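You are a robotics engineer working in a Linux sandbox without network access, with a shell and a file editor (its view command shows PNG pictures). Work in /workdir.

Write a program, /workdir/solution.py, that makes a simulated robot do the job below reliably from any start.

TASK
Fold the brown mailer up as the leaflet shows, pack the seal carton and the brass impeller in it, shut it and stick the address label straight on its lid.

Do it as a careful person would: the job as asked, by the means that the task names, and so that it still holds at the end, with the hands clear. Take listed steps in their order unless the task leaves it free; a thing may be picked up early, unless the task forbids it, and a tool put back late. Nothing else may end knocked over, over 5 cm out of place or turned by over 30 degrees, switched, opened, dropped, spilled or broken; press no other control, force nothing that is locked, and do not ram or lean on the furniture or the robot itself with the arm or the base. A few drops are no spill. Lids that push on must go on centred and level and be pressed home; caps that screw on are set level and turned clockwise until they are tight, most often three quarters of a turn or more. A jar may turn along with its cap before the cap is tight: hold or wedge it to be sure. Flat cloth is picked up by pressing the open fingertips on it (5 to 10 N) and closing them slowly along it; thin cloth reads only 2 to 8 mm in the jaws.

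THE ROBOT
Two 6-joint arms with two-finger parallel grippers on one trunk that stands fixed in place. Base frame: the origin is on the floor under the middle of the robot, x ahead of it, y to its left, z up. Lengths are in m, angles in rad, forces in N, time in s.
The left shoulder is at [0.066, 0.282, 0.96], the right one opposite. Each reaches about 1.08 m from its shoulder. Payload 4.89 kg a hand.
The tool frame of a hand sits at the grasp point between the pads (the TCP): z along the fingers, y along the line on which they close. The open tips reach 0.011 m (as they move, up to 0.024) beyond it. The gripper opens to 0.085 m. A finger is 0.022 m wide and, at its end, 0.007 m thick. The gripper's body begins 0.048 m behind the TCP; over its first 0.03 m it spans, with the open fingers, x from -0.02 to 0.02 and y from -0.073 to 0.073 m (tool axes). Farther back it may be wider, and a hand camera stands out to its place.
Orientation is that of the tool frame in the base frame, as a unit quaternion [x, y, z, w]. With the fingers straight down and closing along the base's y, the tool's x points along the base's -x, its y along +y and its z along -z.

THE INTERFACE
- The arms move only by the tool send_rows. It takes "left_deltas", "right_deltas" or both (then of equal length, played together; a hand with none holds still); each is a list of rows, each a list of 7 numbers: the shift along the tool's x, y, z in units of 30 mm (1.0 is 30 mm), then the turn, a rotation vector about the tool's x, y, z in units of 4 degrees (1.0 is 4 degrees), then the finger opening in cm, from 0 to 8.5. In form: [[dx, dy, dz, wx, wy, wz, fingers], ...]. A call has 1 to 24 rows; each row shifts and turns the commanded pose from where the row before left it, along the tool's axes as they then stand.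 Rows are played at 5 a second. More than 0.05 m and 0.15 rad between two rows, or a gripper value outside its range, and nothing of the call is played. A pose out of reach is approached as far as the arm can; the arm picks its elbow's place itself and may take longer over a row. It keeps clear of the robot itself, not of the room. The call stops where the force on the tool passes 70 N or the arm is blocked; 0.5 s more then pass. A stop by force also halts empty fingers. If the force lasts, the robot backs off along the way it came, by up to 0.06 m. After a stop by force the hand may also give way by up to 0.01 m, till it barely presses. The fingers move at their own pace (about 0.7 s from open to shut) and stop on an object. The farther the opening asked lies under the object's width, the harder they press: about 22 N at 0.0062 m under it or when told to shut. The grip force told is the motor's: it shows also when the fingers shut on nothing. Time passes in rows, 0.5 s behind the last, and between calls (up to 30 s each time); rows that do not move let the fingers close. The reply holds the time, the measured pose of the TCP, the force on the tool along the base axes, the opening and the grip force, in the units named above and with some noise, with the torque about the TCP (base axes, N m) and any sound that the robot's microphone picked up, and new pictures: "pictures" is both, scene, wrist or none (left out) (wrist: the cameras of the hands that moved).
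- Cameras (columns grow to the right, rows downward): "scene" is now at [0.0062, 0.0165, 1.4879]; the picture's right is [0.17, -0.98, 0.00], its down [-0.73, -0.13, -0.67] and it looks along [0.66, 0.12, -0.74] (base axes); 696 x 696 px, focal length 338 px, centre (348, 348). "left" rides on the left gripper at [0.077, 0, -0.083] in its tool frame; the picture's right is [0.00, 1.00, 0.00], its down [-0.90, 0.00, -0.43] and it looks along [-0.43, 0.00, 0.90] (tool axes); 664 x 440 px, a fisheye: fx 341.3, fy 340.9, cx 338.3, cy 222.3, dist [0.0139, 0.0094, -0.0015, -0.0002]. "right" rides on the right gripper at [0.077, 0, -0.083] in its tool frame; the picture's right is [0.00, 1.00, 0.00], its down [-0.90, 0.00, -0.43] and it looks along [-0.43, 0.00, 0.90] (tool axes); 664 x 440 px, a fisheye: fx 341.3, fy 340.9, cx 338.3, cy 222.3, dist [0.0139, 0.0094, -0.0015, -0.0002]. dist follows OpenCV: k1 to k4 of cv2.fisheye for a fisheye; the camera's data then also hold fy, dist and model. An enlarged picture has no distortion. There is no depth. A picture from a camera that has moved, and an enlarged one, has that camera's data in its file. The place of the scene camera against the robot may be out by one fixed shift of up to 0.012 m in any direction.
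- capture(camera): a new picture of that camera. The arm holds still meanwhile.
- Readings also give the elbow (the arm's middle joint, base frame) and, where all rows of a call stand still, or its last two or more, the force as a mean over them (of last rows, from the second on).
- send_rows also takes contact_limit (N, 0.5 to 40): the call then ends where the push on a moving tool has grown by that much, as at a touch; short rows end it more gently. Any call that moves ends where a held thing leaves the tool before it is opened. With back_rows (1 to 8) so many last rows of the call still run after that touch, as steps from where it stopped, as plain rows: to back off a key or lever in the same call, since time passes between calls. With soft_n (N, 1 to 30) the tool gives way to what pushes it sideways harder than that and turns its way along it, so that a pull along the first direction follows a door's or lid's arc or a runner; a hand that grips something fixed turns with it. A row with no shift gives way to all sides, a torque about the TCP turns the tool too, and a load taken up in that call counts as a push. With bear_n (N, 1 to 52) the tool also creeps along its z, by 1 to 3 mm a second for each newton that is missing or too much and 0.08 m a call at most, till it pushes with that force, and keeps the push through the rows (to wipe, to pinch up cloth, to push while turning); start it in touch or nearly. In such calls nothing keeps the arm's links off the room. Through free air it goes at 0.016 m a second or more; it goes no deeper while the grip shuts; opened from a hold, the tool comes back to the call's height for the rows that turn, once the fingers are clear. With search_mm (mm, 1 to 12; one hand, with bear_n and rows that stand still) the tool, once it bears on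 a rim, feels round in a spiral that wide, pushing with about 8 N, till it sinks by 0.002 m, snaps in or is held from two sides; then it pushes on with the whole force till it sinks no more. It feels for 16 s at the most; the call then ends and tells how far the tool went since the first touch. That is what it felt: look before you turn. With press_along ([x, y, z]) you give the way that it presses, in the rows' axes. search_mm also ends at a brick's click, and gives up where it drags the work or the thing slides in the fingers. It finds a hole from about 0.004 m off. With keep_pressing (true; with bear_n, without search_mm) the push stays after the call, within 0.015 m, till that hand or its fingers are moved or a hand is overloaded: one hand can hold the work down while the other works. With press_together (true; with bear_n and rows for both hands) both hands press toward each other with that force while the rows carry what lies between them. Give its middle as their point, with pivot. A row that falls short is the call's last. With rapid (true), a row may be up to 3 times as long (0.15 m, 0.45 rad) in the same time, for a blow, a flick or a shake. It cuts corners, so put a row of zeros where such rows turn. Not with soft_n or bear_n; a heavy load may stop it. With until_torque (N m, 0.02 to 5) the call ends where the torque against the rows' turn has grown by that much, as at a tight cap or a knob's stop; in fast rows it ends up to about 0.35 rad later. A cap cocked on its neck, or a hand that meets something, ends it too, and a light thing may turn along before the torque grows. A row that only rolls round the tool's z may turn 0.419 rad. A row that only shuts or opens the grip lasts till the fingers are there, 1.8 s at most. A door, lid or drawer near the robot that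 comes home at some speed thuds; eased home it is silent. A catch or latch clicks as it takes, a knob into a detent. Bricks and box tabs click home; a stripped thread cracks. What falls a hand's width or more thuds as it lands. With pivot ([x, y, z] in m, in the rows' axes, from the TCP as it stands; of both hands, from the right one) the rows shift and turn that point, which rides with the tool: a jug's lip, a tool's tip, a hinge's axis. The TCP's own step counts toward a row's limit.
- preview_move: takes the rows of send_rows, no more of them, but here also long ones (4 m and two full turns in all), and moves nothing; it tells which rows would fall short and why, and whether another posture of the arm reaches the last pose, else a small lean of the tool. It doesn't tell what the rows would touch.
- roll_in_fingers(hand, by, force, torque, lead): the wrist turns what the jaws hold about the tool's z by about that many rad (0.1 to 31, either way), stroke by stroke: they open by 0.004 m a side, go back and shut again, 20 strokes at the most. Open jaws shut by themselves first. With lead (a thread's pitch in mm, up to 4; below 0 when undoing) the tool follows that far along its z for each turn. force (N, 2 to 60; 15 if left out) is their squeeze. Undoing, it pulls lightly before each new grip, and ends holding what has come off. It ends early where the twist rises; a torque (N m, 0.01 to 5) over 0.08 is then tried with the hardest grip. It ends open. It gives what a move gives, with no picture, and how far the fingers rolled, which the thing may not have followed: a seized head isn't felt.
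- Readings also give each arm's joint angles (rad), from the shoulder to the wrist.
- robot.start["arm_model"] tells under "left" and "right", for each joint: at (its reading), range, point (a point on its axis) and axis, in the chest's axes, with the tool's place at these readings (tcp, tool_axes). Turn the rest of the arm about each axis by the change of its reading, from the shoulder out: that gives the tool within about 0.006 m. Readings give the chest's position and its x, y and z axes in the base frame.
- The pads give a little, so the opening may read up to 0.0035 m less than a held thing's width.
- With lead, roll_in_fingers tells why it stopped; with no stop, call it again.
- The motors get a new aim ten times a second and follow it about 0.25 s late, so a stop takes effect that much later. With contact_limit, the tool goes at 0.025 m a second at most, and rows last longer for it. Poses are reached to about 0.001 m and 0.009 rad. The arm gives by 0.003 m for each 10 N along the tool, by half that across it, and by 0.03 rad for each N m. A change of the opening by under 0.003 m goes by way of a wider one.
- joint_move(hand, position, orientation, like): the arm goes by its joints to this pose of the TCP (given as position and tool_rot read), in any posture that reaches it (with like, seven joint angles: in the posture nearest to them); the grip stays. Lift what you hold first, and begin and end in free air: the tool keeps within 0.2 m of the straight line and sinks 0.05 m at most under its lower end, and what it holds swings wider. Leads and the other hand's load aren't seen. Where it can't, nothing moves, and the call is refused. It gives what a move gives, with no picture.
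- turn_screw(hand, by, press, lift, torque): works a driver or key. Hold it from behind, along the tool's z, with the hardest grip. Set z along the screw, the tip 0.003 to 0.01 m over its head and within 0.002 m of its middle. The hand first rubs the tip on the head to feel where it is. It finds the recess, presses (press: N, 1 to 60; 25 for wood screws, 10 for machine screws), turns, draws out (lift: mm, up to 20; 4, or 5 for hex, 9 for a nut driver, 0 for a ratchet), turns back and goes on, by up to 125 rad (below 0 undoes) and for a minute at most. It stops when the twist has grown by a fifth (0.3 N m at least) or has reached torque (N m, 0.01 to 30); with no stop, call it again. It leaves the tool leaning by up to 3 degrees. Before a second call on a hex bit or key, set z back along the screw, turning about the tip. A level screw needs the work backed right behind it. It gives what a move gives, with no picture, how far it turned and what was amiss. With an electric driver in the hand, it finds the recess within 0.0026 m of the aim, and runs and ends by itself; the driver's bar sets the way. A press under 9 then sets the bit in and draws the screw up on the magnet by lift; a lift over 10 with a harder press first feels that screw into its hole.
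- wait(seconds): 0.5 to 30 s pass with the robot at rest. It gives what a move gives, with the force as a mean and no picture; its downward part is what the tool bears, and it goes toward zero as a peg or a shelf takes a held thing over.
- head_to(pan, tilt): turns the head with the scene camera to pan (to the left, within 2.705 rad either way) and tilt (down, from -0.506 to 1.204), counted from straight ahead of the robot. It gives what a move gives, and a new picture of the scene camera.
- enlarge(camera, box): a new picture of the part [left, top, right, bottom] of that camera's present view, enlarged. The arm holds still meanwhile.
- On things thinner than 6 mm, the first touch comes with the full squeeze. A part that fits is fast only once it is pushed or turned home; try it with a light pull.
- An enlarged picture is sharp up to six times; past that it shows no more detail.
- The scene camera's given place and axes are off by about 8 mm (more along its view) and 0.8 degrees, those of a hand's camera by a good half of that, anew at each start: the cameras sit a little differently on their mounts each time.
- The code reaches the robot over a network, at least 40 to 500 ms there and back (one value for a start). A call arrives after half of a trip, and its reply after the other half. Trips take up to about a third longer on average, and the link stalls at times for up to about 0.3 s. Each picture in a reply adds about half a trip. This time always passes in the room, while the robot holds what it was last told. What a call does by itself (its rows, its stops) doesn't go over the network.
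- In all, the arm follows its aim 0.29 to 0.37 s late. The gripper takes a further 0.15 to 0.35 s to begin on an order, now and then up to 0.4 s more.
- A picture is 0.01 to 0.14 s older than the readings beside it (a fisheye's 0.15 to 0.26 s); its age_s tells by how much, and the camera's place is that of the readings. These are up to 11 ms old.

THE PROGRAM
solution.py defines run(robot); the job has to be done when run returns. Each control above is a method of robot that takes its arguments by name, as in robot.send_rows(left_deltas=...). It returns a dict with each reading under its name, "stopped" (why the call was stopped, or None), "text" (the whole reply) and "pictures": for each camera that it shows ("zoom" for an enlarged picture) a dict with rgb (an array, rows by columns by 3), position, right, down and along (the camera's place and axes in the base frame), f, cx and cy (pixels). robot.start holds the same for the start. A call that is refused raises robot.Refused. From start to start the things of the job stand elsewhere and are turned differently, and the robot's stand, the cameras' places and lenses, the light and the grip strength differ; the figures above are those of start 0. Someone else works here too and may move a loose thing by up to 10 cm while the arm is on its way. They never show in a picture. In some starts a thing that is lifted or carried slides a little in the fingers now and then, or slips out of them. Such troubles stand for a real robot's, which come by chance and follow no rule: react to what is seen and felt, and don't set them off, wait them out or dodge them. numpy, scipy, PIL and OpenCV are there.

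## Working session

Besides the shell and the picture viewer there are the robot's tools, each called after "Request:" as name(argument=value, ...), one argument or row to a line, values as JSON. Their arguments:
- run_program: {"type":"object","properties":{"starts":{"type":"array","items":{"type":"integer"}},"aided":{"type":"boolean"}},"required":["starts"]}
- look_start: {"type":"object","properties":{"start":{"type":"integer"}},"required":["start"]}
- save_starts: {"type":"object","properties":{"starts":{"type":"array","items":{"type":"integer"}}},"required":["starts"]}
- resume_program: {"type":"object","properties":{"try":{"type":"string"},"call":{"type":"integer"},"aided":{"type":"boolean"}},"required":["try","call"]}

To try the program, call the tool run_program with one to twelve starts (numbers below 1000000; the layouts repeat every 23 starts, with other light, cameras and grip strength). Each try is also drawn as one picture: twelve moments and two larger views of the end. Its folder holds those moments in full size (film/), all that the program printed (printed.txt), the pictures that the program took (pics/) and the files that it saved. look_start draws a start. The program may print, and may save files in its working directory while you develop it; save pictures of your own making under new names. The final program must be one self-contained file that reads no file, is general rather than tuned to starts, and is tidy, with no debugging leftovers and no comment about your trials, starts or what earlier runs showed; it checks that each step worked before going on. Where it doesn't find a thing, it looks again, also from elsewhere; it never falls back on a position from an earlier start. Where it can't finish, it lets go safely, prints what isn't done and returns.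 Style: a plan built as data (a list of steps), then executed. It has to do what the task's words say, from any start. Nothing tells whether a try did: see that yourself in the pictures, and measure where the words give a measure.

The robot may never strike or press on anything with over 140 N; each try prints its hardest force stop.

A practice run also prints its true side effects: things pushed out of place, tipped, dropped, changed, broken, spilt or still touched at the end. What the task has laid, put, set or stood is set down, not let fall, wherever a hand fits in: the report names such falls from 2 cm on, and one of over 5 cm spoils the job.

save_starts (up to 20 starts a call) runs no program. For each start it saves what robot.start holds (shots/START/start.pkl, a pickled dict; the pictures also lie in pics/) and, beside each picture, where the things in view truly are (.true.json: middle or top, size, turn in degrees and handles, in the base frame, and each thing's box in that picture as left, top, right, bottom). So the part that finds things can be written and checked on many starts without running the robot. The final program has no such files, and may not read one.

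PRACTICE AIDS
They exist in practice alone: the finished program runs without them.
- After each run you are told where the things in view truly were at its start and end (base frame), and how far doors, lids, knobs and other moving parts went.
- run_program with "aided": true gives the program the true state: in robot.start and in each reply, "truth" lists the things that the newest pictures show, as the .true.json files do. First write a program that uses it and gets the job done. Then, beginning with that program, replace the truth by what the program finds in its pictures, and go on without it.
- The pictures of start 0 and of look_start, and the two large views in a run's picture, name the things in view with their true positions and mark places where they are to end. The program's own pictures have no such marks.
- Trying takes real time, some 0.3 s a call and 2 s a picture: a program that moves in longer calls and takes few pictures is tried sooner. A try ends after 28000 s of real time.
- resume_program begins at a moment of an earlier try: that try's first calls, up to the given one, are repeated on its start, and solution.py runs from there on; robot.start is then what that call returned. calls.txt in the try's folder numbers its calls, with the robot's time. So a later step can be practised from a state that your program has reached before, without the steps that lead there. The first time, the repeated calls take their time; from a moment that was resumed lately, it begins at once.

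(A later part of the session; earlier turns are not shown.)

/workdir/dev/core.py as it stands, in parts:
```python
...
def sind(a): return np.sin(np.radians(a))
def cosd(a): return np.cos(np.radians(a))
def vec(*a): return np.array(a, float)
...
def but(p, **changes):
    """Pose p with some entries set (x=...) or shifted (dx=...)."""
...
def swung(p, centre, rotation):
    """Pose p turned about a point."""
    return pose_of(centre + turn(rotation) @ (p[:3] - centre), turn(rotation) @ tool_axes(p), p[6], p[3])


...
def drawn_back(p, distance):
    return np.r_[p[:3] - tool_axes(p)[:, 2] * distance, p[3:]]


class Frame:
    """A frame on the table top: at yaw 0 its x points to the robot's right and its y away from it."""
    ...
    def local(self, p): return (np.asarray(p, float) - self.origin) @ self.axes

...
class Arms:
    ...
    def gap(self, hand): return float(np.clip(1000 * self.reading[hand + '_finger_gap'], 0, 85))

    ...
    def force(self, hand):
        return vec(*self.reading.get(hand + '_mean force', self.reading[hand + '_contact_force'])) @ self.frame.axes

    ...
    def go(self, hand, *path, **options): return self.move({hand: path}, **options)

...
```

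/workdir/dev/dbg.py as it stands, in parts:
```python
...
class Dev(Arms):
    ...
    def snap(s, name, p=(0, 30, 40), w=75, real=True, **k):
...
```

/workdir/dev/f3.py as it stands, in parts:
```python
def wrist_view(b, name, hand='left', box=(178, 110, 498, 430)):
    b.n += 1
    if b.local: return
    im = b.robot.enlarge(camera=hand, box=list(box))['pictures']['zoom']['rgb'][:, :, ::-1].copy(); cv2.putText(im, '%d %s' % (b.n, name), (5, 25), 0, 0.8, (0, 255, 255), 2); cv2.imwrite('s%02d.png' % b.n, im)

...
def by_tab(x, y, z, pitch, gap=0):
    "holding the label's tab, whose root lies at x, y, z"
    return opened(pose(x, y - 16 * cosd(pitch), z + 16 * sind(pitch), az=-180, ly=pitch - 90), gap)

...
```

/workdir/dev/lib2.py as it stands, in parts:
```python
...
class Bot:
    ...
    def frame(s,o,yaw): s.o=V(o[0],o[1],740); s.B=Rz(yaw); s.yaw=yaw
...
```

Request:
run_program(
  starts=[0,4],
  aided=true,
)

```text
start 0: the program ran to its end; ended at 96 s after 22 calls; force stops 0; side effects: ml label is still touched; ml seal is still touched; picture: runs/042_start0/film.png
truly, at the start (base frame, m): brown mailer middle [0.724, 0.101, 0.741], turned -103.0 degrees; seal carton middle [0.834, -0.19, 0.749], turned -50.0 degrees; brown mailer inside top [0.728, 0.1, 0.743], turned -103.0 degrees; brass impeller middle [0.728, -0.191, 0.749], turned 21.0 degrees; address label middle [0.857, 0.378, 0.815], turned -76.0 degrees; brown mailer left front ear middle [0.666, 0.233, 0.741], turned to -0.0 degrees (shut 90.0, open 0.0); brown mailer left inner wall middle [0.769, 0.29, 0.741], turned to 0.0 degrees (shut 90.0, open 0.0); brown mailer left wall top middle [0.761, 0.257, 0.741], turned to 0.0 degrees (shut 90.0, open 0.0);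 brown mailer left outer wall middle [0.753, 0.223, 0.741], turned to -0.0 degrees (shut 90.0, open 0.0); brown mailer front wall middle [0.639, 0.122, 0.741], turned to 0.0 degrees (shut 90.0, open 0.0); label feeder middle [0.891, 0.387, 0.777], turned -76.0 degrees; brown mailer left back ear middle [0.835, 0.193, 0.741], turned to 0.0 degrees (shut 90.0, open 0.0); brown mailer right inner wall middle [0.679, -0.088, 0.741], turned to 0.0 degrees (shut 90.0, open 0.0); brown mailer right wall top middle [0.687, -0.054, 0.741], turned to 0.0 degrees (shut 90.0, open 0.0); brown mailer right front ear middle [0.613, 0.009, 0.741], turned to -0.0 degrees (shut 90.0, open 0.0); brown mailer right outer wall middle [0.695, -0.02, 0.741], turned to -0.0 degrees (shut 90.0, open 0.0)
truly, at the end (base frame, m): brown mailer middle [0.724, 0.101, 0.741], turned -103.0 degrees; seal carton middle [0.834, -0.19, 0.827], turned -50.0 degrees; brown mailer inside top [0.728, 0.1, 0.743], turned -103.0 degrees; brass impeller middle [0.728, -0.191, 0.749], turned 21.0 degrees; address label middle [0.861, 0.371, 0.834], turned -77.0 degrees; label feeder middle [0.892, 0.387, 0.777], turned -76.0 degrees; brown mailer left inner wall middle [0.769, 0.29, 0.741], turned to 0.0 degrees (shut 90.0, open 0.0); brown mailer left wall top middle [0.761, 0.257, 0.741], turned to 0.0 degrees (shut 90.0, open 0.0); brown mailer right lid wing middle [0.87, -0.041, 0.741], turned to 0.0 degrees (shut 90.0, open 0.0); brown mailer left outer wall middle [0.753, 0.223, 0.741], turned to -0.0 degrees (shut 90.0, open 0.0); brown mailer right back ear middle [0.782, -0.031, 0.741], turned to 0.0 degrees (shut 90.0, open 0.0); brown mailer left back ear middle [0.835, 0.193, 0.741], turned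 to 0.0 degrees (shut 90.0, open 0.0); brown mailer right inner wall middle [0.679, -0.088, 0.741], turned to 0.0 degrees (shut 90.0, open 0.0); brown mailer left front ear middle [0.666, 0.233, 0.741], turned to -0.0 degrees (shut 90.0, open 0.0); brown mailer right wall top middle [0.687, -0.054, 0.741], turned to 0.0 degrees (shut 90.0, open 0.0); brown mailer right outer wall middle [0.695, -0.02, 0.741], turned to -0.0 degrees (shut 90.0, open 0.0)
truly, parts that move: brown mailer left front ear turns from 90 (shut) to 0 (open) degrees: -0 at the start, -0 to -0 on the way, -0 at the end; brown mailer left inner wall turns from 90 (shut) to 0 (open) degrees: 0 at the start, 0 to 0 on the way, 0 at the end; brown mailer left wall top turns from 90 (shut) to 0 (open) degrees: 0 at the start, 0 to 0 on the way, 0 at the end; brown mailer left outer wall turns from 90 (shut) to 0 (open) degrees: -0 at the start, -0 to -0 on the way, -0 at the end; brown mailer front wall turns from 90 (shut) to 0 (open) degrees: 0 at the start, 0 to 0 on the way, 0 at the end; brown mailer left back ear turns from 90 (shut) to 0 (open) degrees: 0 at the start, 0 to 0 on the way, 0 at the end; brown mailer right inner wall turns from 90 (shut) to 0 (open) degrees: 0 at the start, 0 to 0 on the way, 0 at the end; brown mailer right wall top turns from 90 (shut) to 0 (open) degrees: 0 at the start, 0 to 0 on the way, 0 at the end
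shut -1 t15 F [-0.2  0.3  0.3] M [0.3 0.  0.1] g0.4 a[ 0.  2. 83.]/0 l[-1. 35. 37.]/0 C[ -0.   0. -17.]/0
roll 2 t17 F [2.  0.  0.1] M [ 0.1 -0.1 -0.6] g0.4 a[ 0.  2. 84.]/1 l[-1. 35. 37.]/0 C[ -0.   0. -17.]/0
roll 4 t19 F [ 2.   0.4 -0.2] M [-0.  -0.5 -0.1] g0.4 a[ 0.  2. 84.]/0 l[-1. 35. 37.]/0 C[ -0.   0. -17.]/0
roll 7 t20 F [ 1.2  0.3 -0.1] M [ 0.2 -0.3  0.4] g0.4 a[ 0.  2. 85.]/0 l[-1. 35. 37.]/0 C[ -0.   0. -17.]/0
roll 10 t22 F [ 3.7 -0.1  0. ] M [ 0.4 -0.6 -0.3] g0.4 a[ 0.  2. 86.]/1 l[-1. 35. 37.]/0 C[ -0.   0. -17.]/0
roll 15 t24 F [ 2.5 -0.1 -0.1] M [-0.2 -0.7 -0.3] g0.4 a[ 1.  3. 87.]/1 l[-1. 35. 37.]/0 C[ -0.   0. -17.]/0
roll 22 t26 F [ 0.3 -3.1  0. ] M [-0.7 -0.6  0. ] g0.4 a[ 2.  3. 89.]/2 l[-1. 35. 37.]/0 C[ -0.   0. -17.]/0
roll 30 t28 F [ 0.7 -0.9  0.1] M [0.  0.1 0.4] g0.4 a[ 2.  4. 91.]/2 l[-1. 35. 37.]/0 C[ -0.   0. -17.]/0
roll 45 t31 F [ 2.7 -0.8 -0.2] M [ 1.4 -1.1  0.1] g0.4 a[ 5.  3. 93.]/2 l[-1. 35. 37.]/0 C[ -0.   0. -17.]/0
roll 60 t34 F [ 1.9 -2.6  0.1] M [ 0.2 -0.4  0.7] g0.4 a[ 8.  2. 94.]/4 l[-1. 35. 37.]/0 C[ -0.   0. -17.]/0
C[ -0.   0. -17.]/0 C[ -0.   0. -17.]/0 C[ -0.   0. -17.]/0 C[ -0.   0. -17.]/0

start 4: the program ran to its end; ended at 100 s after 22 calls; force stops 0; side effects: ml label is still touched; ml seal is still touched; picture: runs/042_start4/film.png
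truly, at the start (base frame, m): brown mailer middle [0.745, 0.057, 0.741], turned -92.0 degrees; seal carton middle [0.825, -0.208, 0.749], turned -134.0 degrees; brown mailer inside top [0.749, 0.057, 0.743], turned -92.0 degrees; brass impeller middle [0.919, -0.165, 0.749], turned 149.0 degrees; address label middle [0.765, 0.419, 0.815], turned -110.0 degrees; label feeder middle [0.798, 0.407, 0.777], turned -110.0 degrees; brown mailer right inner wall middle [0.737, -0.137, 0.741], turned to 0.0 degrees (shut 90.0, open 0.0); brown mailer left inner wall middle [0.752, 0.251, 0.741], turned to 0.0 degrees (shut 90.0, open 0.0); brown mailer left wall top middle [0.751, 0.216, 0.741], turned to 0.0 degrees (shut 90.0, open 0.0); brown mailer left front ear middle [0.663, 0.175, 0.741], turned to -0.0 degrees (shut 90.0, open 0.0); brown mailer right wall top middle [0.739, -0.103, 0.741], turned to 0.0 degrees (shut 90.0, open 0.0); scrap tray middle [0.73, -0.47, 0.755], turned -90.0 degrees; brown mailer right front ear middle [0.654, -0.055, 0.741], turned to -0.0 degrees (shut 90.0, open 0.0); brown mailer left outer wall middle [0.75, 0.182, 0.741], turned to -0.0 degrees (shut 90.0, open 0.0); brown mailer right outer wall middle [0.74, -0.068, 0.741], turned to -0.0 degrees (shut 90.0, open 0.0); brown mailer left back ear middle [0.836, 0.168, 0.741], turned to 0.0 degrees (shut 90.0, open 0.0)
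truly, at the end (base frame, m): brown mailer middle [0.745, 0.057, 0.741], turned -92.0 degrees; seal carton middle [0.826, -0.208, 0.827], turned -134.0 degrees; brown mailer inside top [0.749, 0.057, 0.743], turned -92.0 degrees; brass impeller middle [0.919, -0.165, 0.749], turned 149.0 degrees; address label middle [0.771, 0.426, 0.833], turned -110.0 degrees; label feeder middle [0.799, 0.407, 0.777], turned -110.0 degrees; brown mailer right inner wall middle [0.737, -0.137, 0.741], turned to 0.0 degrees (shut 90.0, open 0.0); brown mailer right wall top middle [0.739, -0.103, 0.741], turned to 0.0 degrees (shut 90.0, open 0.0); brown mailer right back ear middle [0.827, -0.061, 0.741], turned to 0.0 degrees (shut 90.0, open 0.0); brown mailer right outer wall middle [0.74, -0.068, 0.741], turned to -0.0 degrees (shut 90.0, open 0.0); brown mailer right lid wing middle [0.915, -0.055, 0.741], turned to 0.0 degrees (shut 90.0, open 0.0); brown mailer left inner wall middle [0.752, 0.251, 0.741], turned to 0.0 degrees (shut 90.0, open 0.0); brown mailer left wall top middle [0.751, 0.216, 0.741], turned to 0.0 degrees (shut 90.0, open 0.0); brown mailer right front ear middle [0.654, -0.055, 0.741], turned to -0.0 degrees (shut 90.0, open 0.0); brown mailer left outer wall middle [0.75, 0.182, 0.741], turned to -0.0 degrees (shut 90.0, open 0.0); brown mailer left front ear middle [0.663, 0.175, 0.741], turned to -0.0 degrees (shut 90.0, open 0.0)
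truly, parts that move: brown mailer right inner wall turns from 90 (shut) to 0 (open) degrees: 0 at the start, 0 to 0 on the way, 0 at the end; brown mailer left inner wall turns from 90 (shut) to 0 (open) degrees: 0 at the start, 0 to 0 on the way, 0 at the end; brown mailer left wall top turns from 90 (shut) to 0 (open) degrees: 0 at the start, 0 to 0 on the way, 0 at the end; brown mailer left front ear turns from 90 (shut) to 0 (open) degrees: -0 at the start, -0 to -0 on the way, -0 at the end; brown mailer right wall top turns from 90 (shut) to 0 (open) degrees: 0 at the start, 0 to 0 on the way, 0 at the end; brown mailer right front ear turns from 90 (shut) to 0 (open) degrees: -0 at the start, -0 to -0 on the way, -0 at the end; brown mailer left outer wall turns from 90 (shut) to 0 (open) degrees: -0 at the start, -0 to -0 on the way, -0 at the end; brown mailer right outer wall turns from 90 (shut) to 0 (open) degrees: -0 at the start, -0 to -0 on the way, -0 at the end
shut 1 t18 F [-0.   1.5  2. ] M [ 1.3  0.5 -0.1] g0.3 a[-1.  2. 83.]/0 l[-0. 35. 37.]/0 C[ -0.  -0. -17.]/0
roll 2 t20 F [1.1 1.2 2.8] M [ 1.3  0.4 -0.2] g0.3 a[-1.  2. 84.]/0 l[-0. 35. 37.]/0 C[ -0.  -0. -17.]/0
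roll 4 t21 F [2.1 1.9 3.3] M [ 1.6  0.4 -0.4] g0.3 a[-1.  2. 84.]/0 l[-0. 35. 37.]/0 C[ -0.  -0. -17.]/0
roll 7 t23 F [ 2.7 -0.6  3.6] M [ 1.2 -0.1 -0.1] g0.3 a[-1.  3. 85.]/0 l[-0. 35. 37.]/0 C[ -0.  -0. -17.]/0
roll 10 t25 F [ 1.1 -0.6  3.7] M [ 1.2  0.3 -0.1] g0.3 a[-1.  3. 86.]/0 l[-0. 35. 37.]/0 C[ -0.  -0. -17.]/0
roll 15 t27 F [ 2.2 -0.2  3.5] M [ 0.8 -0.5 -0.7] g0.3 a[-1.  3. 87.]/0 l[-0. 35. 37.]/0 C[ -0.  -0. -17.]/0
roll 22 t30 F [ 0.9 -0.2  3.2] M [ 0.9 -0.  -0.5] g0.3 a[-2.  3. 89.]/0 l[-0. 35. 37.]/0 C[ -0.  -0. -17.]/0
roll 30 t32 F [ 2.3 -1.1  2.2] M [-0.1 -0.9  0. ] g0.3 a[-3.  3. 90.]/0 l[-0. 35. 37.]/0 C[ -0.  -0. -17.]/0
roll 45 t34 F [ 0.7 -1.5  4.6] M [ 1.2 -0.1 -1. ] g0.3 a[-6.  4. 92.]/0 l[-0. 35. 37.]/0 C[ -0.  -0. -17.]/0
roll 60 t37 F [ 1.4 -0.9  3.4] M [ 0.8 -0.8 -0.2] g0.3 a[-9.  3. 93.]/0 l[-0. 35. 37.]/0 C[ -0.  -0. -17.]/0
C[ -0.  -0. -17.]/0 C[ -0.  -0. -17.]/0 C[ -0.  -0. -17.]/0 C[ -0.  -0. -17.]/0
```

```bash
cd /workdir; cat > dev/f4.py <<'E'

def lab(b): return ' '.join('%s%s/%d' % (t['name'][0], b.frame.local(1000 * np.array(t['centre'])).round(), t['tilt']) for t in b.reading['truth'] if 'label' in t['name'])
def peel_test(b, hand):
    hand = 'left'; t = [t for t in b.robot.start['truth'] if 'address' in t['name']][0]; b.frame = Frame(1000 * t['centre'][0], 1000 * t['centre'][1], t['yaw'] + 90)
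    s = 1 if t['centre'][0] < 0.82 else -1
    g = lambda pitch, gap=0, dy=0, dz=0: by_tab(s * 33, -15.8 + dy, 75 + dz, pitch, gap)
    def rep(n): print(n, 't%.0f' % b.reading['time_s'], 'F', b.force(hand), 'M', 10 * vec(*b.reading['left_moment']) @ b.frame.axes, 'g%.1f' % b.gap(hand), lab(b))
    b.go(hand, but(drawn_back(g(32, 46), 70), dz=30), drawn_back(g(32, 46), 40)); b.go(hand, g(32, 46), step=15, still=1)
    b.go(hand, g(32, 10), still=1); b.go(hand, g(32), still=4); rep('shut %d' % s)
    def peeled(a1, a2=0, a3=0):
        p = swung(g(32), vec(s * 15.8, 0, 75), [0, -s * a1, 0])
        return but(p, dx=-s * 31.7 * (2 - cosd(a2) - cosd(a3)), dz=31.7 * (sind(a2) + sind(a3)))
    for a in ((10,), (20,), (20, 4), (20, 8), (20, 14), (20, 20), (20, 20, 4), (20, 20, 8), (20, 20, 14), (20, 20, 20)):
        b.go(hand, peeled(*a), swing=4, still=3); rep(str(a))
    b.go(hand, but(peeled(20, 20, 20), dz=10), still=3); rep('up 10')
    b.go(hand, but(peeled(20, 20, 20), dz=60), still=3); rep('up 60'); wrist_view(b, 'up')
    b.go(hand, but(g(32), dz=80), still=3); rep('level'); wrist_view(b, 'level'); b.snap('level', p=(0, 0, 130), w=45)
def run(robot):
    b = Dev(robot); peel_test(b, 0)
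E
cat dev/core.py dev/dbg.py dev/f1.py dev/f2.py dev/f3.py dev/f4.py > solution.py
```

```text
(no output)
```

Request:
run_program(
  starts=[9,8],
  aided=true,
)

```text
start 9: the program ran to its end; ended at 32 s after 20 calls; force stops 0; side effects: ml label is still touched; picture: runs/043_start9/film.png
truly, at the start (base frame, m): brown mailer middle [0.729, 0.074, 0.741], turned -101.0 degrees; seal carton middle [0.762, -0.312, 0.749], turned -167.0 degrees; brown mailer inside top [0.733, 0.073, 0.743], turned -101.0 degrees; brass impeller middle [0.876, -0.177, 0.749], turned 13.0 degrees; address label middle [0.858, 0.358, 0.815], turned -105.0 degrees; brown mailer left front ear middle [0.667, 0.204, 0.741], turned to -0.0 degrees (shut 90.0, open 0.0); brown mailer left inner wall middle [0.768, 0.265, 0.741], turned to 0.0 degrees (shut 90.0, open 0.0); brown mailer left wall top middle [0.761, 0.231, 0.741], turned to 0.0 degrees (shut 90.0, open 0.0); brown mailer left outer wall middle [0.754, 0.197, 0.741], turned to -0.0 degrees (shut 90.0, open 0.0); brown mailer right inner wall middle [0.691, -0.116, 0.741], turned to 0.0 degrees (shut 90.0, open 0.0); brown mailer right wall top middle [0.698, -0.082, 0.741], turned to 0.0 degrees (shut 90.0, open 0.0); brown mailer front wall middle [0.643, 0.092, 0.741], turned to 0.0 degrees (shut 90.0, open 0.0); brown mailer right outer wall middle [0.705, -0.048, 0.741], turned to -0.0 degrees (shut 90.0, open 0.0); label feeder middle [0.892, 0.349, 0.777], turned -105.0 degrees; brown mailer left back ear middle [0.837, 0.17, 0.741], turned to 0.0 degrees (shut 90.0, open 0.0); brown mailer right back ear middle [0.791, -0.056, 0.741], turned to 0.0 degrees (shut 90.0, open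 0.0)
truly, at the end (base frame, m): brown mailer middle [0.729, 0.074, 0.741], turned -101.0 degrees; seal carton middle [0.762, -0.312, 0.749], turned -167.0 degrees; brown mailer inside top [0.733, 0.073, 0.743], turned -101.0 degrees; brass impeller middle [0.876, -0.177, 0.749], turned 13.0 degrees; address label middle [0.85, 0.361, 0.88], turned -110.0 degrees; label feeder middle [0.893, 0.349, 0.777], turned -105.0 degrees; brown mailer left inner wall middle [0.768, 0.265, 0.741], turned to 0.0 degrees (shut 90.0, open 0.0); brown mailer left wall top middle [0.761, 0.231, 0.741], turned to 0.0 degrees (shut 90.0, open 0.0); brown mailer left outer wall middle [0.754, 0.197, 0.741], turned to -0.0 degrees (shut 90.0, open 0.0); brown mailer left back ear middle [0.837, 0.17, 0.741], turned to 0.0 degrees (shut 90.0, open 0.0); brown mailer left front ear middle [0.667, 0.204, 0.741], turned to -0.0 degrees (shut 90.0, open 0.0); brown mailer right inner wall middle [0.691, -0.116, 0.741], turned to 0.0 degrees (shut 90.0, open 0.0); brown mailer left lid wing middle [0.922, 0.143, 0.741], turned to 0.0 degrees (shut 90.0, open 0.0); brown mailer right wall top middle [0.698, -0.082, 0.741], turned to 0.0 degrees (shut 90.0, open 0.0); brown mailer right outer wall middle [0.705, -0.048, 0.741], turned to -0.0 degrees (shut 90.0, open 0.0); brown mailer right back ear middle [0.791, -0.056, 0.741], turned to 0.0 degrees (shut 90.0, open 0.0)
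truly, parts that move: brown mailer left front ear turns from 90 (shut) to 0 (open) degrees: -0 at the start, -0 to -0 on the way, -0 at the end; brown mailer left inner wall turns from 90 (shut) to 0 (open) degrees: 0 at the start, 0 to 0 on the way, 0 at the end; brown mailer left wall top turns from 90 (shut) to 0 (open) degrees: 0 at the start, 0 to 0 on the way, 0 at the end; brown mailer left outer wall turns from 90 (shut) to 0 (open) degrees: -0 at the start, -0 to -0 on the way, -0 at the end; brown mailer right inner wall turns from 90 (shut) to 0 (open) degrees: 0 at the start, 0 to 0 on the way, 0 at the end; brown mailer right wall top turns from 90 (shut) to 0 (open) degrees: 0 at the start, 0 to 0 on the way, 0 at the end; brown mailer front wall turns from 90 (shut) to 0 (open) degrees: 0 at the start, 0 to 0 on the way, 0 at the end; brown mailer right outer wall turns from 90 (shut) to 0 (open) degrees: -0 at the start, -0 to -0 on the way, -0 at the end
shut -1 t10 F [0.2 0.4 0.9] M [ 0.8 -0.4 -0.3] g0.3 a[ 1.  0. 83.]/0 l[-0. 36. 37.]/0
(10,) t12 F [-0.3  1.9 -0.6] M [-0.   0.4  0.4] g0.3 a[ 2.  1. 86.]/0 l[-0. 36. 37.]/0
(20,) t14 F [-2.3  1.8  0.1] M [0.5 0.7 0.6] g0.3 a[ 4.  1. 89.]/2 l[-0. 36. 37.]/0
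(20, 4) t15 F [-0.9  0.3  0.3] M [-0.5  0.2 -0.1] g0.3 a[ 4.  1. 89.]/2 l[-0. 36. 37.]/0
(20, 8) t17 F [ 0.2  0.  -0.1] M [ 0.5 -0.1 -0.2] g0.3 a[ 4.  1. 90.]/7 l[-0. 36. 37.]/0
(20, 14) t18 F [-0.3  0.1  0.2] M [ 0.2 -0.  -0.1] g0.3 a[ 5.  1. 92.]/9 l[-0. 36. 37.]/0
(20, 20) t20 F [0.  0.1 0. ] M [0.1 0.  0.1] g0.3 a[ 5.  1. 94.]/12 l[-0. 36. 37.]/0
(20, 20, 4) t22 F [-0.2  0.2 -0.1] M [ 0.1 -0.2 -0.4] g0.3 a[ 5.  1. 95.]/13 l[-0. 36. 37.]/0
(20, 20, 8) t23 F [-0.1  0.1 -0.1] M [-0.1 -0.1 -0.1] g0.3 a[ 5.  1. 96.]/15 l[-0. 36. 37.]/0
(20, 20, 14) t25 F [-0.3  0.1 -0.1] M [ 0.   0.  -0.3] g0.3 a[ 5.  2. 98.]/18 l[-0. 36. 37.]/0
(20, 20, 20) t26 F [-0.   0.  -0.1] M [-0.1 -0.  -0.1] g0.3 a[ 5.  0. 99.]/20 l[-0. 36. 37.]/0
up 10 t28 F [ 0.1 -0.1 -0.1] M [-0.3  0.  -0.1] g0.3 a[  4.   0. 104.]/27 l[-0. 36. 37.]/0
up 60 t30 F [ 0.2 -0.1  0.1] M [-0.  -0.2  0.3] g0.3 a[ -3.  -8. 135.]/53 l[-0. 36. 37.]/0
level t32 F [ 0.   0.1 -0.3] M [ 0.  -0.1 -0.3] g0.3 a[ -1.  -9. 140.]/47 l[-0. 36. 37.]/0
  c18 t32 #3 level @[308. -51.   1.] 4/0

start 8: the program ran to its end; ended at 32 s after 20 calls; force stops 0; side effects: ml label is still touched; picture: runs/043_start8/film.png
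truly, at the start (base frame, m): brown mailer middle [0.759, -0.02, 0.741], turned -110.0 degrees; seal carton middle [0.713, -0.35, 0.749], turned -28.0 degrees; brown mailer inside top [0.763, -0.021, 0.743], turned -110.0 degrees; brass impeller middle [0.877, -0.265, 0.749], turned -136.0 degrees; address label middle [0.798, 0.383, 0.815], turned -103.0 degrees; brown mailer left front ear middle [0.716, 0.118, 0.741], turned to -0.0 degrees (shut 90.0, open 0.0); scrap tray middle [0.73, -0.52, 0.755], turned -90.0 degrees; brown mailer front wall middle [0.676, 0.01, 0.741], turned to 0.0 degrees (shut 90.0, open 0.0); brown mailer right inner wall middle [0.693, -0.202, 0.741], turned to 0.0 degrees (shut 90.0, open 0.0); brown mailer right wall top middle [0.705, -0.17, 0.741], turned to 0.0 degrees (shut 90.0, open 0.0); brown mailer left outer wall middle [0.801, 0.098, 0.741], turned to -0.0 degrees (shut 90.0, open 0.0); brown mailer left wall top middle [0.813, 0.131, 0.741], turned to 0.0 degrees (shut 90.0, open 0.0); brown mailer left inner wall middle [0.825, 0.163, 0.741], turned to 0.0 degrees (shut 90.0, open 0.0); brown mailer right outer wall middle [0.716, -0.137, 0.741], turned to -0.0 degrees (shut 90.0, open 0.0); brown mailer right front ear middle [0.638, -0.098, 0.741], turned to -0.0 degrees (shut 90.0, open 0.0); brown mailer right back ear middle [0.801, -0.157, 0.741], turned to 0.0 degrees (shut 90.0, open 0.0)
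truly, at the end (base frame, m): brown mailer middle [0.759, -0.02, 0.741], turned -110.0 degrees; seal carton middle [0.713, -0.35, 0.749], turned -28.0 degrees; brown mailer inside top [0.763, -0.021, 0.743], turned -110.0 degrees; brass impeller middle [0.877, -0.265, 0.749], turned -136.0 degrees; address label middle [0.788, 0.385, 0.88], turned -99.0 degrees; label feeder middle [0.832, 0.375, 0.777], turned -103.0 degrees; brown mailer left inner wall middle [0.825, 0.163, 0.741], turned to 0.0 degrees (shut 90.0, open 0.0); brown mailer left wall top middle [0.813, 0.131, 0.741], turned to 0.0 degrees (shut 90.0, open 0.0); brown mailer left front ear middle [0.716, 0.118, 0.741], turned to -0.0 degrees (shut 90.0, open 0.0); brown mailer left outer wall middle [0.801, 0.098, 0.741], turned to -0.0 degrees (shut 90.0, open 0.0); scrap tray middle [0.73, -0.52, 0.755], turned -90.0 degrees; brown mailer left back ear middle [0.879, 0.059, 0.741], turned to 0.0 degrees (shut 90.0, open 0.0); brown mailer right inner wall middle [0.693, -0.202, 0.741], turned to 0.0 degrees (shut 90.0, open 0.0); brown mailer front wall middle [0.676, 0.01, 0.741], turned to 0.0 degrees (shut 90.0, open 0.0); brown mailer right wall top middle [0.705, -0.17, 0.741], turned to 0.0 degrees (shut 90.0, open 0.0); brown mailer right outer wall middle [0.716, -0.137, 0.741], turned to -0.0 degrees (shut 90.0, open 0.0)
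truly, parts that move: brown mailer left front ear turns from 90 (shut) to 0 (open) degrees: -0 at the start, -0 to -0 on the way, -0 at the end; brown mailer front wall turns from 90 (shut) to 0 (open) degrees: 0 at the start, 0 to 0 on the way, 0 at the end; brown mailer right inner wall turns from 90 (shut) to 0 (open) degrees: 0 at the start, 0 to 0 on the way, 0 at the end; brown mailer right wall top turns from 90 (shut) to 0 (open) degrees: 0 at the start, 0 to 0 on the way, 0 at the end; brown mailer left outer wall turns from 90 (shut) to 0 (open) degrees: -0 at the start, -0 to -0 on the way, -0 at the end; brown mailer left wall top turns from 90 (shut) to 0 (open) degrees: 0 at the start, 0 to 0 on the way, 0 at the end; brown mailer left inner wall turns from 90 (shut) to 0 (open) degrees: 0 at the start, 0 to 0 on the way, 0 at the end; brown mailer right outer wall turns from 90 (shut) to 0 (open) degrees: -0 at the start, -0 to -0 on the way, -0 at the end
shut 1 t10 F [-0.4  0.3  0.5] M [ 0.5  0.4 -0.3] g0.4 a[-0.  2. 83.]/0 l[ 0. 35. 37.]/0
(10,) t12 F [-2.  -1.6  1. ] M [ 0.1  0.5 -0.2] g0.4 a[-0.  2. 86.]/0 l[ 0. 35. 37.]/0
(20,) t14 F [-1.7  0.1  1.5] M [1.2 0.7 0. ] g0.4 a[-2.  3. 88.]/0 l[ 0. 35. 37.]/0
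(20, 4) t15 F [-0.  -2.3  0.2] M [-0.7  0.   0.1] g0.4 a[-2.  3. 89.]/3 l[ 0. 35. 37.]/0
(20, 8) t17 F [ 0.4 -3.4  0.2] M [-1.2 -0.3  0.2] g0.4 a[-2.  3. 90.]/8 l[ 0. 35. 37.]/0
(20, 14) t18 F [ 0.3 -3.7 -0.2] M [-0.7 -0.3 -0.1] g0.4 a[-2.  3. 92.]/13 l[ 0. 35. 37.]/0
(20, 20) t20 F [ 0.1 -0.4 -0.1] M [0.2 0.4 0.3] g0.4 a[-2.  4. 94.]/12 l[ 0. 35. 37.]/0
(20, 20, 4) t21 F [ 0.  -0.2 -0.3] M [ 0.1 -0.3  0.1] g0.4 a[-2.  4. 95.]/13 l[ 0. 35. 37.]/0
(20, 20, 8) t23 F [-0.1 -0.1 -0.1] M [0.1 0.2 0.2] g0.4 a[-2.  4. 96.]/15 l[ 0. 35. 37.]/0
(20, 20, 14) t24 F [-0.4  0.   0.1] M [-0.1 -0.1  0.2] g0.4 a[-3.  3. 97.]/17 l[ 0. 35. 37.]/0
(20, 20, 20) t26 F [0.  0.1 0.3] M [-0.1 -0.   0. ] g0.4 a[-3.  3. 99.]/20 l[ 0. 35. 37.]/0
up 10 t27 F [-0.   0.1 -0.1] M [-0.   0.2  0. ] g0.4 a[ -2.   3. 104.]/28 l[ 0. 35. 37.]/0
up 60 t29 F [-0.2  0.4 -0.1] M [-0.2  0.1 -0.2] g0.4 a[  3. -10. 134.]/53 l[ 0. 35. 37.]/0
level t31 F [-0.3 -0.   0.1] M [-0.1 -0.1  0.1] g0.4 a[  0. -10. 140.]/47 l[ 0. 35. 37.]/0
  c18 t31 #3 level @[401.  53.   1.] -7/0
```

```bash
cd /workdir/runs; python3 - <<'E'
import cv2, numpy as np
a=[cv2.resize(cv2.imread('043_start%d/s0%d.png'%(s,i)),(500,500)) for s in (9,8) for i in (1,2,3)]
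cv2.imwrite('/tmp/a.png',np.vstack([np.hstack(a[:3]),np.hstack(a[3:])]))
E
```

```text
(no output)
```

View /tmp/a.png

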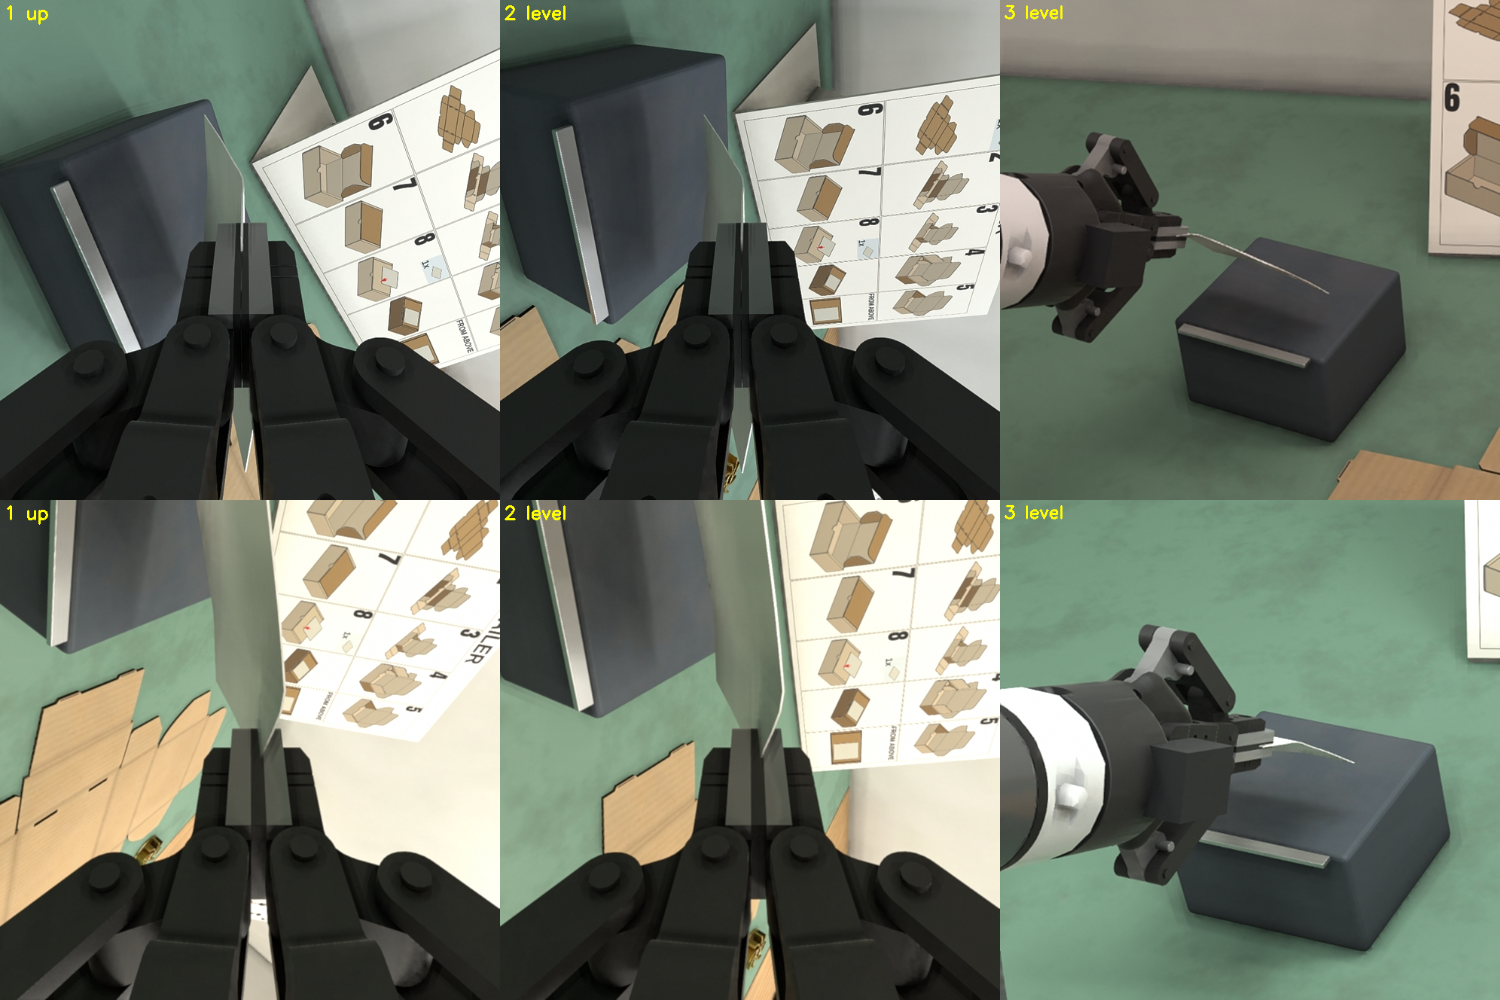

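```bash
cd /workdir; cat dev/f1.py
```

```text
def side_of(hand): return (lambda p: p) if hand == 'right' else mirrored

def under(hinge, L, a, lean=45, ov=14):
    """(outward, up) place of a leaning fingertip that holds a panel at angle a"""
    d = vec(cosd(a), sind(a)); axis = vec(sind(lean), cosd(lean)); face = vec(-cosd(lean), sind(lean))
    c = d * L - axis * ov if a < 90 - lean else d * (L - ov)
    return vec(hinge, 1.5) + c + 1.5 * vec(sind(a), -cosd(a)) - 11 * face

def at_tuck(a):
    n = np.interp(a, [0, 30, 60, 90], [28, 24, 17, 9]); z = np.interp(a, [0, 30, 60, 90], [0, 0, 6, 12]); r = 190
    return pose(54, 56.5 + r * cosd(a) + n * sind(a), 1.5 + r * sind(a) - n * cosd(a) - z, az=-165, lx=np.interp(a, [30, 90], [58, 48]), ly=15)

def back_wall(b):
    b.move({'left': [pose(0, -100, 70, ly=-50), pose(0, -100, 16, ly=-50)], 'right': [pose(130, 200, 90, az=-180, lx=40), pose(110, 262, 30, az=-165, lx=58, ly=15)]})
    b.go('left', pose(0, -100, -11, ly=-50), step=8); b.snap('tilt', (50, 50, 20), az=-90, el=10, width=0.5)
    b.go('right', pose(54, 246, 30, az=-165, lx=58, ly=15), step=20); b.state('in')
    b.go('left', pose(0, -100, 16, ly=-50), pose(0, -90, 40, ly=-55), pose(-15, 2, 45, ly=-66), pose(-15, 2, 24, ly=-66), step=20); b.state('over')
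    b.go('left', pose(-15, 2, 12, ly=-66), step=4)
    b.press('left', 30); b.snap('under', (50, 50, 20), az=-120, el=20, width=0.5, real=False); b.state('held')
    def v(a, x=35, r=48):
        return pose(x, 56.5 + r * cosd(a) + 11 * sind(a), 1.5 + r * sind(a) - 11 * cosd(a), az=-160, lx=np.interp(a, [90, 135], [35, 25]), ly=np.interp(a, [90, 135], [32, 0]))
    for k in (range(25, 52, 13), range(64, 91, 13)):
        b.go('right', *[at_tuck(a) for a in k], step=30); b.snap('90', (0, 50, 100), real=False, az=-110); b.state('up', hs='right')
    b.go('right', v(93, 50, 170), v(95, 45, 100), v(95), step=30); b.snap('95', (0, 50, 100), real=False, az=-110); b.state('95', hs='right')
    b.go('right', *[v(a) for a in (110, 128)], step=15); b.state('128', hs='right')
    b.go('right', *[v(a) for a in (140, 150, 157)], step=8, still=2); b.state('over', hs='right'); b.wait(15); b.snap('135', (0, 0, 60), az=-90, el=10); b.log('over')
    b.go('right', v(140), v(120), v(100), v(80), v(65), step=12); b.go('right', but(v(60), x=175, dy=10, dz=20)); b.snap('rel')

def front_wall(b):
    def w(a, **k):
        u, z = under(56.5, 62.9, a, **k); return pose(22, -u, z, ly=-45)
    b.move({'left': [pose(-60, -30, 80, lx=-28, ly=-20), pose(-20, 20, 30, lx=-28, ly=-12), pose(-20, 20, 8, lx=-28, ly=-12)], 'right': [pose(200, 0, 140, az=-135, lx=20), pose(120, -150, 80, ly=-45), pose(30, -150, 10, ly=-45)]})
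    b.press('left', 35); b.state('held')
    b.go('right', but(w(-8), dy=-25), w(-8), *[w(a) for a in (5, 18, 30, 44, 60, 75, 90)], *[w(a, ov=13) for a in (105, 120, 132)], step=15, still=8); b.state('over', hs='right')
    b.go('right', *[w(a) for a in (110, 85, 60)], pose(50, -105, 90, ly=-40)); b.state('rel')

PARK = pose(190, -70, 130, az=-110, lx=20, ly=-15)
GRIP = pose(45, -56.5, 22, az=0, lx=18)
def grip(b, hand):
    m = side_of(hand); o = other(hand); n = side_of(o); g = but(GRIP, dy=-10, gap=60)
    b.go(hand, m(but(drawn_back(g, 85), dx=25)), m(drawn_back(g, 60)), m(g)); b.go(hand, m(but(GRIP, gap=14)), still=2); b.go(hand, m(GRIP), still=4); b.state('grip', hs=HANDS)
    p = b.aim(o)
    if p[1] > -30: b.go(o, but(p, dz=20)); b.go(o, n(pose(60, -5, 110, lx=28, ly=-12)), n(PARK))
    else: b.go(o, but(p, gap=24), still=2); b.go(o, drawn_back(but(p, gap=24), 75), n(but(PARK, az=-60)), n(PARK))
    b.snap('held'); b.log('held')

def ears(b, hand):
    m = side_of(hand); s = 1 if hand == 'right' else -1
    def w(e, x, y, z, bearing, lean=55): return m(pose(x, e * y, z, az=-180 + e * bearing, lx=lean * cosd(bearing), ly=e * lean * sind(bearing)))
    for e in (-1, 1):
        v = dict(p=(s * 90, e * 40, 30), az=180 + s * 20, el=70, width=0.3, real=False)
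        b.go(hand, w(e, 165, 100, 45, 30), w(e, 130, 80, 17, 30), w(e, 126, 52, 17, 20), w(e, 112, 32, 18, 5), w(e, 92, 24, 20, -10), w(e, 72, 27, 22, -20), w(e, 61, 37, 22, -25), step=25, still=4); b.state('ear')
        b.go(hand, w(e, 72, 24, 24, -20), w(e, 125, 16, 28, 0), w(e, 175, 0, 45, 0)); b.state('rel')

def beside(edge, hinge, r, a, ov=24):
    n = vec(0, -sind(a), cosd(a)); E = vec(edge, hinge + r * cosd(a), 1.5 + r * sind(a))
    return E - ov * vec(.707, 0, .707) - n * np.interp(a, [0, 30, 60, 90, 135], [17, 18, 16, 13, 0])

def fork(a, fold, gap, r=30):
    g = vec(93.2, 1.5) + sum(L * vec(cosd(t), sind(t)) for L, t in ((63.1, a), (6.9, a + fold / 2), (r, a + fold)))
    return pose(g[0], 0, g[1], lx=90 - a - fold, gap=gap)

def raise_side(b, hand):
    m = side_of(hand); s = 1 if hand == 'right' else -1
    v = dict(p=(s * 100, 0, 50), az=180, el=25, width=0.3)
    def w(a, ov):
        along, u, z = beside(52, 93.2, 104, a, ov); return m(pose(u, -along, z, ly=-45))
    b.go(hand, m(pose(200, -90, 40, ly=-45)), but(w(-3, 20), dy=-30, dz=-15), but(w(-3, 20), dz=-15)); b.snap('ready', real=False, **v)
    b.go(hand, *[w(a, 22) for a in (0, 12, 25, 40, 55, 70, 87)], step=20); b.snap('85', **v)

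def crease_side(b, hand):
    m = side_of(hand); s = 1 if hand == 'right' else -1
    v = dict(p=(s * 120, 0, 50), az=180 + s * 10, el=20, width=0.35)
    f = lambda *a, **k: m(fork(*a, **k))
    b.go(hand, but(f(50, 0, 60, 90), dy=-70), f(50, 0, 60, 90), f(50, 0, 60)); b.snap('ready', real=False, **v)
    b.go(hand, f(50, 0, 4), still=2); b.state('grip', hs=hand)
    b.go(hand, *[f(50 - 35 * min(1, 1.5 * t), 122 * t, 4) for t in np.linspace(0.1, 1, 10)], still=10); b.snap('folded', **v); b.log('folded')
    b.go(hand, *[f(15 + 37 * t, 122 - 57 * t, 4) for t in np.linspace(0.2, 1, 5)]); b.state('back', hs=hand)
    b.go(hand, f(52, 65, 30), still=2); b.go(hand, f(52, 65, 30, 85)); b.snap('free', real=False, **v); b.state('free')

def upright(b, hand):
    m = side_of(hand)
    b.go(hand, m(pose(170, 60, 150, az=-180, lx=45)), m(pose(150, 170, 150, az=-180, lx=50)), m(but(at_tuck(58), dy=10)), *[m(at_tuck(a)) for a in (70, 82, 94)], still=1); b.state('back', hs=hand)
    b.go(hand, m(at_tuck(80)), m(but(at_tuck(80), x=190)), m(PARK)); b.state('rel')

def roll(b, hand):
    m = side_of(hand); s = 1 if hand == 'right' else -1
    v = dict(p=(s * 90, 0, 50), az=180, el=25, width=0.3)
    def die(x, z, lean, gap, y=0, ly=0):
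        "the pad face of the inner finger ends at x, z"
        return m(pose(x + gap / 2 * cosd(lean), y, z - gap / 2 * sind(lean), lx=lean, ly=ly, gap=gap))
    b.go(hand, die(104, 104, 10, 0, -25, -30), die(104, 104, 12, 70, -25, -30), step=15, still=2); b.snap('a', real=False, **v)
    b.go(hand, die(84, 102, 20, 70, -8, -10), die(65, 94, 20, 70), die(50, 82, 20, 70), step=20); b.state('b')
    b.go(hand, die(45, 62, 15, 62), die(50, 42, 8, 48), die(62, 34, 0, 36, 10, -15), step=10); b.state('d', hs=hand)
    b.go(hand, m(pose(86, 22, 26, ly=-35, gap=24)), m(pose(89.8, 24, 21, ly=-35, gap=6.5)), step=8, still=3); b.state('pinch', hs=hand)
    b.press(hand, 50); b.state('pressed', hs=hand)
    b.go(hand, but(b.aim(hand), gap=10), still=6, bear_n=50, keep_pressing=True, push=-UP); b.state('gap 10', hs=hand)
    b.go(hand, but(b.aim(hand), gap=30, dz=20), still=1); b.go(hand, m(pose(89.8, 0, 100, ly=-20, gap=30))); b.snap('done', **v)

def pull(b, goal):
    p = lambda c, z: pose(148.7 + c, 68.8 + c, z)
    both = lambda *P: {'left': [mirrored(q) for q in P], 'right': list(P)}
    b.move(both(p(6, 120), p(6, 12))); b.move(both(p(6, 2)), still=1)
    b.move(both(p(6, 2)), still=3, bear_n=4, keep_pressing=True)
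    z = {h: b.aim(h)[2] for h in HANDS}; start = b.frame
    def at(h, t):
        f = Frame(*(start.origin + t * (goal.origin - start.origin))[:2], start.yaw + t * (goal.yaw - start.yaw))
        return start.from_base(f.to_base(side_of(h)(but(p(0.6, z[h]), y=68.8))))
    b.move({h: [at(h, t) for t in (0, .25, .5, .75, 1)] for h in HANDS}, step=14, bear_n=4, keep_pressing=True, still=1); b.frame = goal
    b.move(both(p(4, 3), p(4, 40))); b.snap('pulled', w=110)


def run(robot):
    b = Dev(robot); b.frame = Frame(724.1, 101.2, -13.1); b.verbose = b.local and __import__('os').environ.get('V')
    todo = globals().get('ARG') or TODO
    if todo[0] != 'P':
        b.frame = Frame(622, 90); b.snap('start', real=True); b.frame = b.true
        for h in HANDS:
            if b.gap(h) < 5: b.target[h][6] = 0
    for c in todo:
        h = 'right' if c.isupper() else 'left'
        b.formed = c.upper() in 'KIHWTDLA'; STAGE[c.upper()](b, h)
        if c in 'PBF': b.frame = b.true
        elif c in 'Gg': b.frame = Frame(*b.frame.point([b.frame.local(b.true.origin)[0], 0, 0])[:2], b.frame.yaw)
STAGE = {'P': lambda b, h: pull(b, Frame(622, 90)), 'B': lambda b, h: back_wall(b), 'F': lambda b, h: front_wall(b), 'E': ears, 'S': raise_side, 'U': upright, 'R': roll, 'G': grip}
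```

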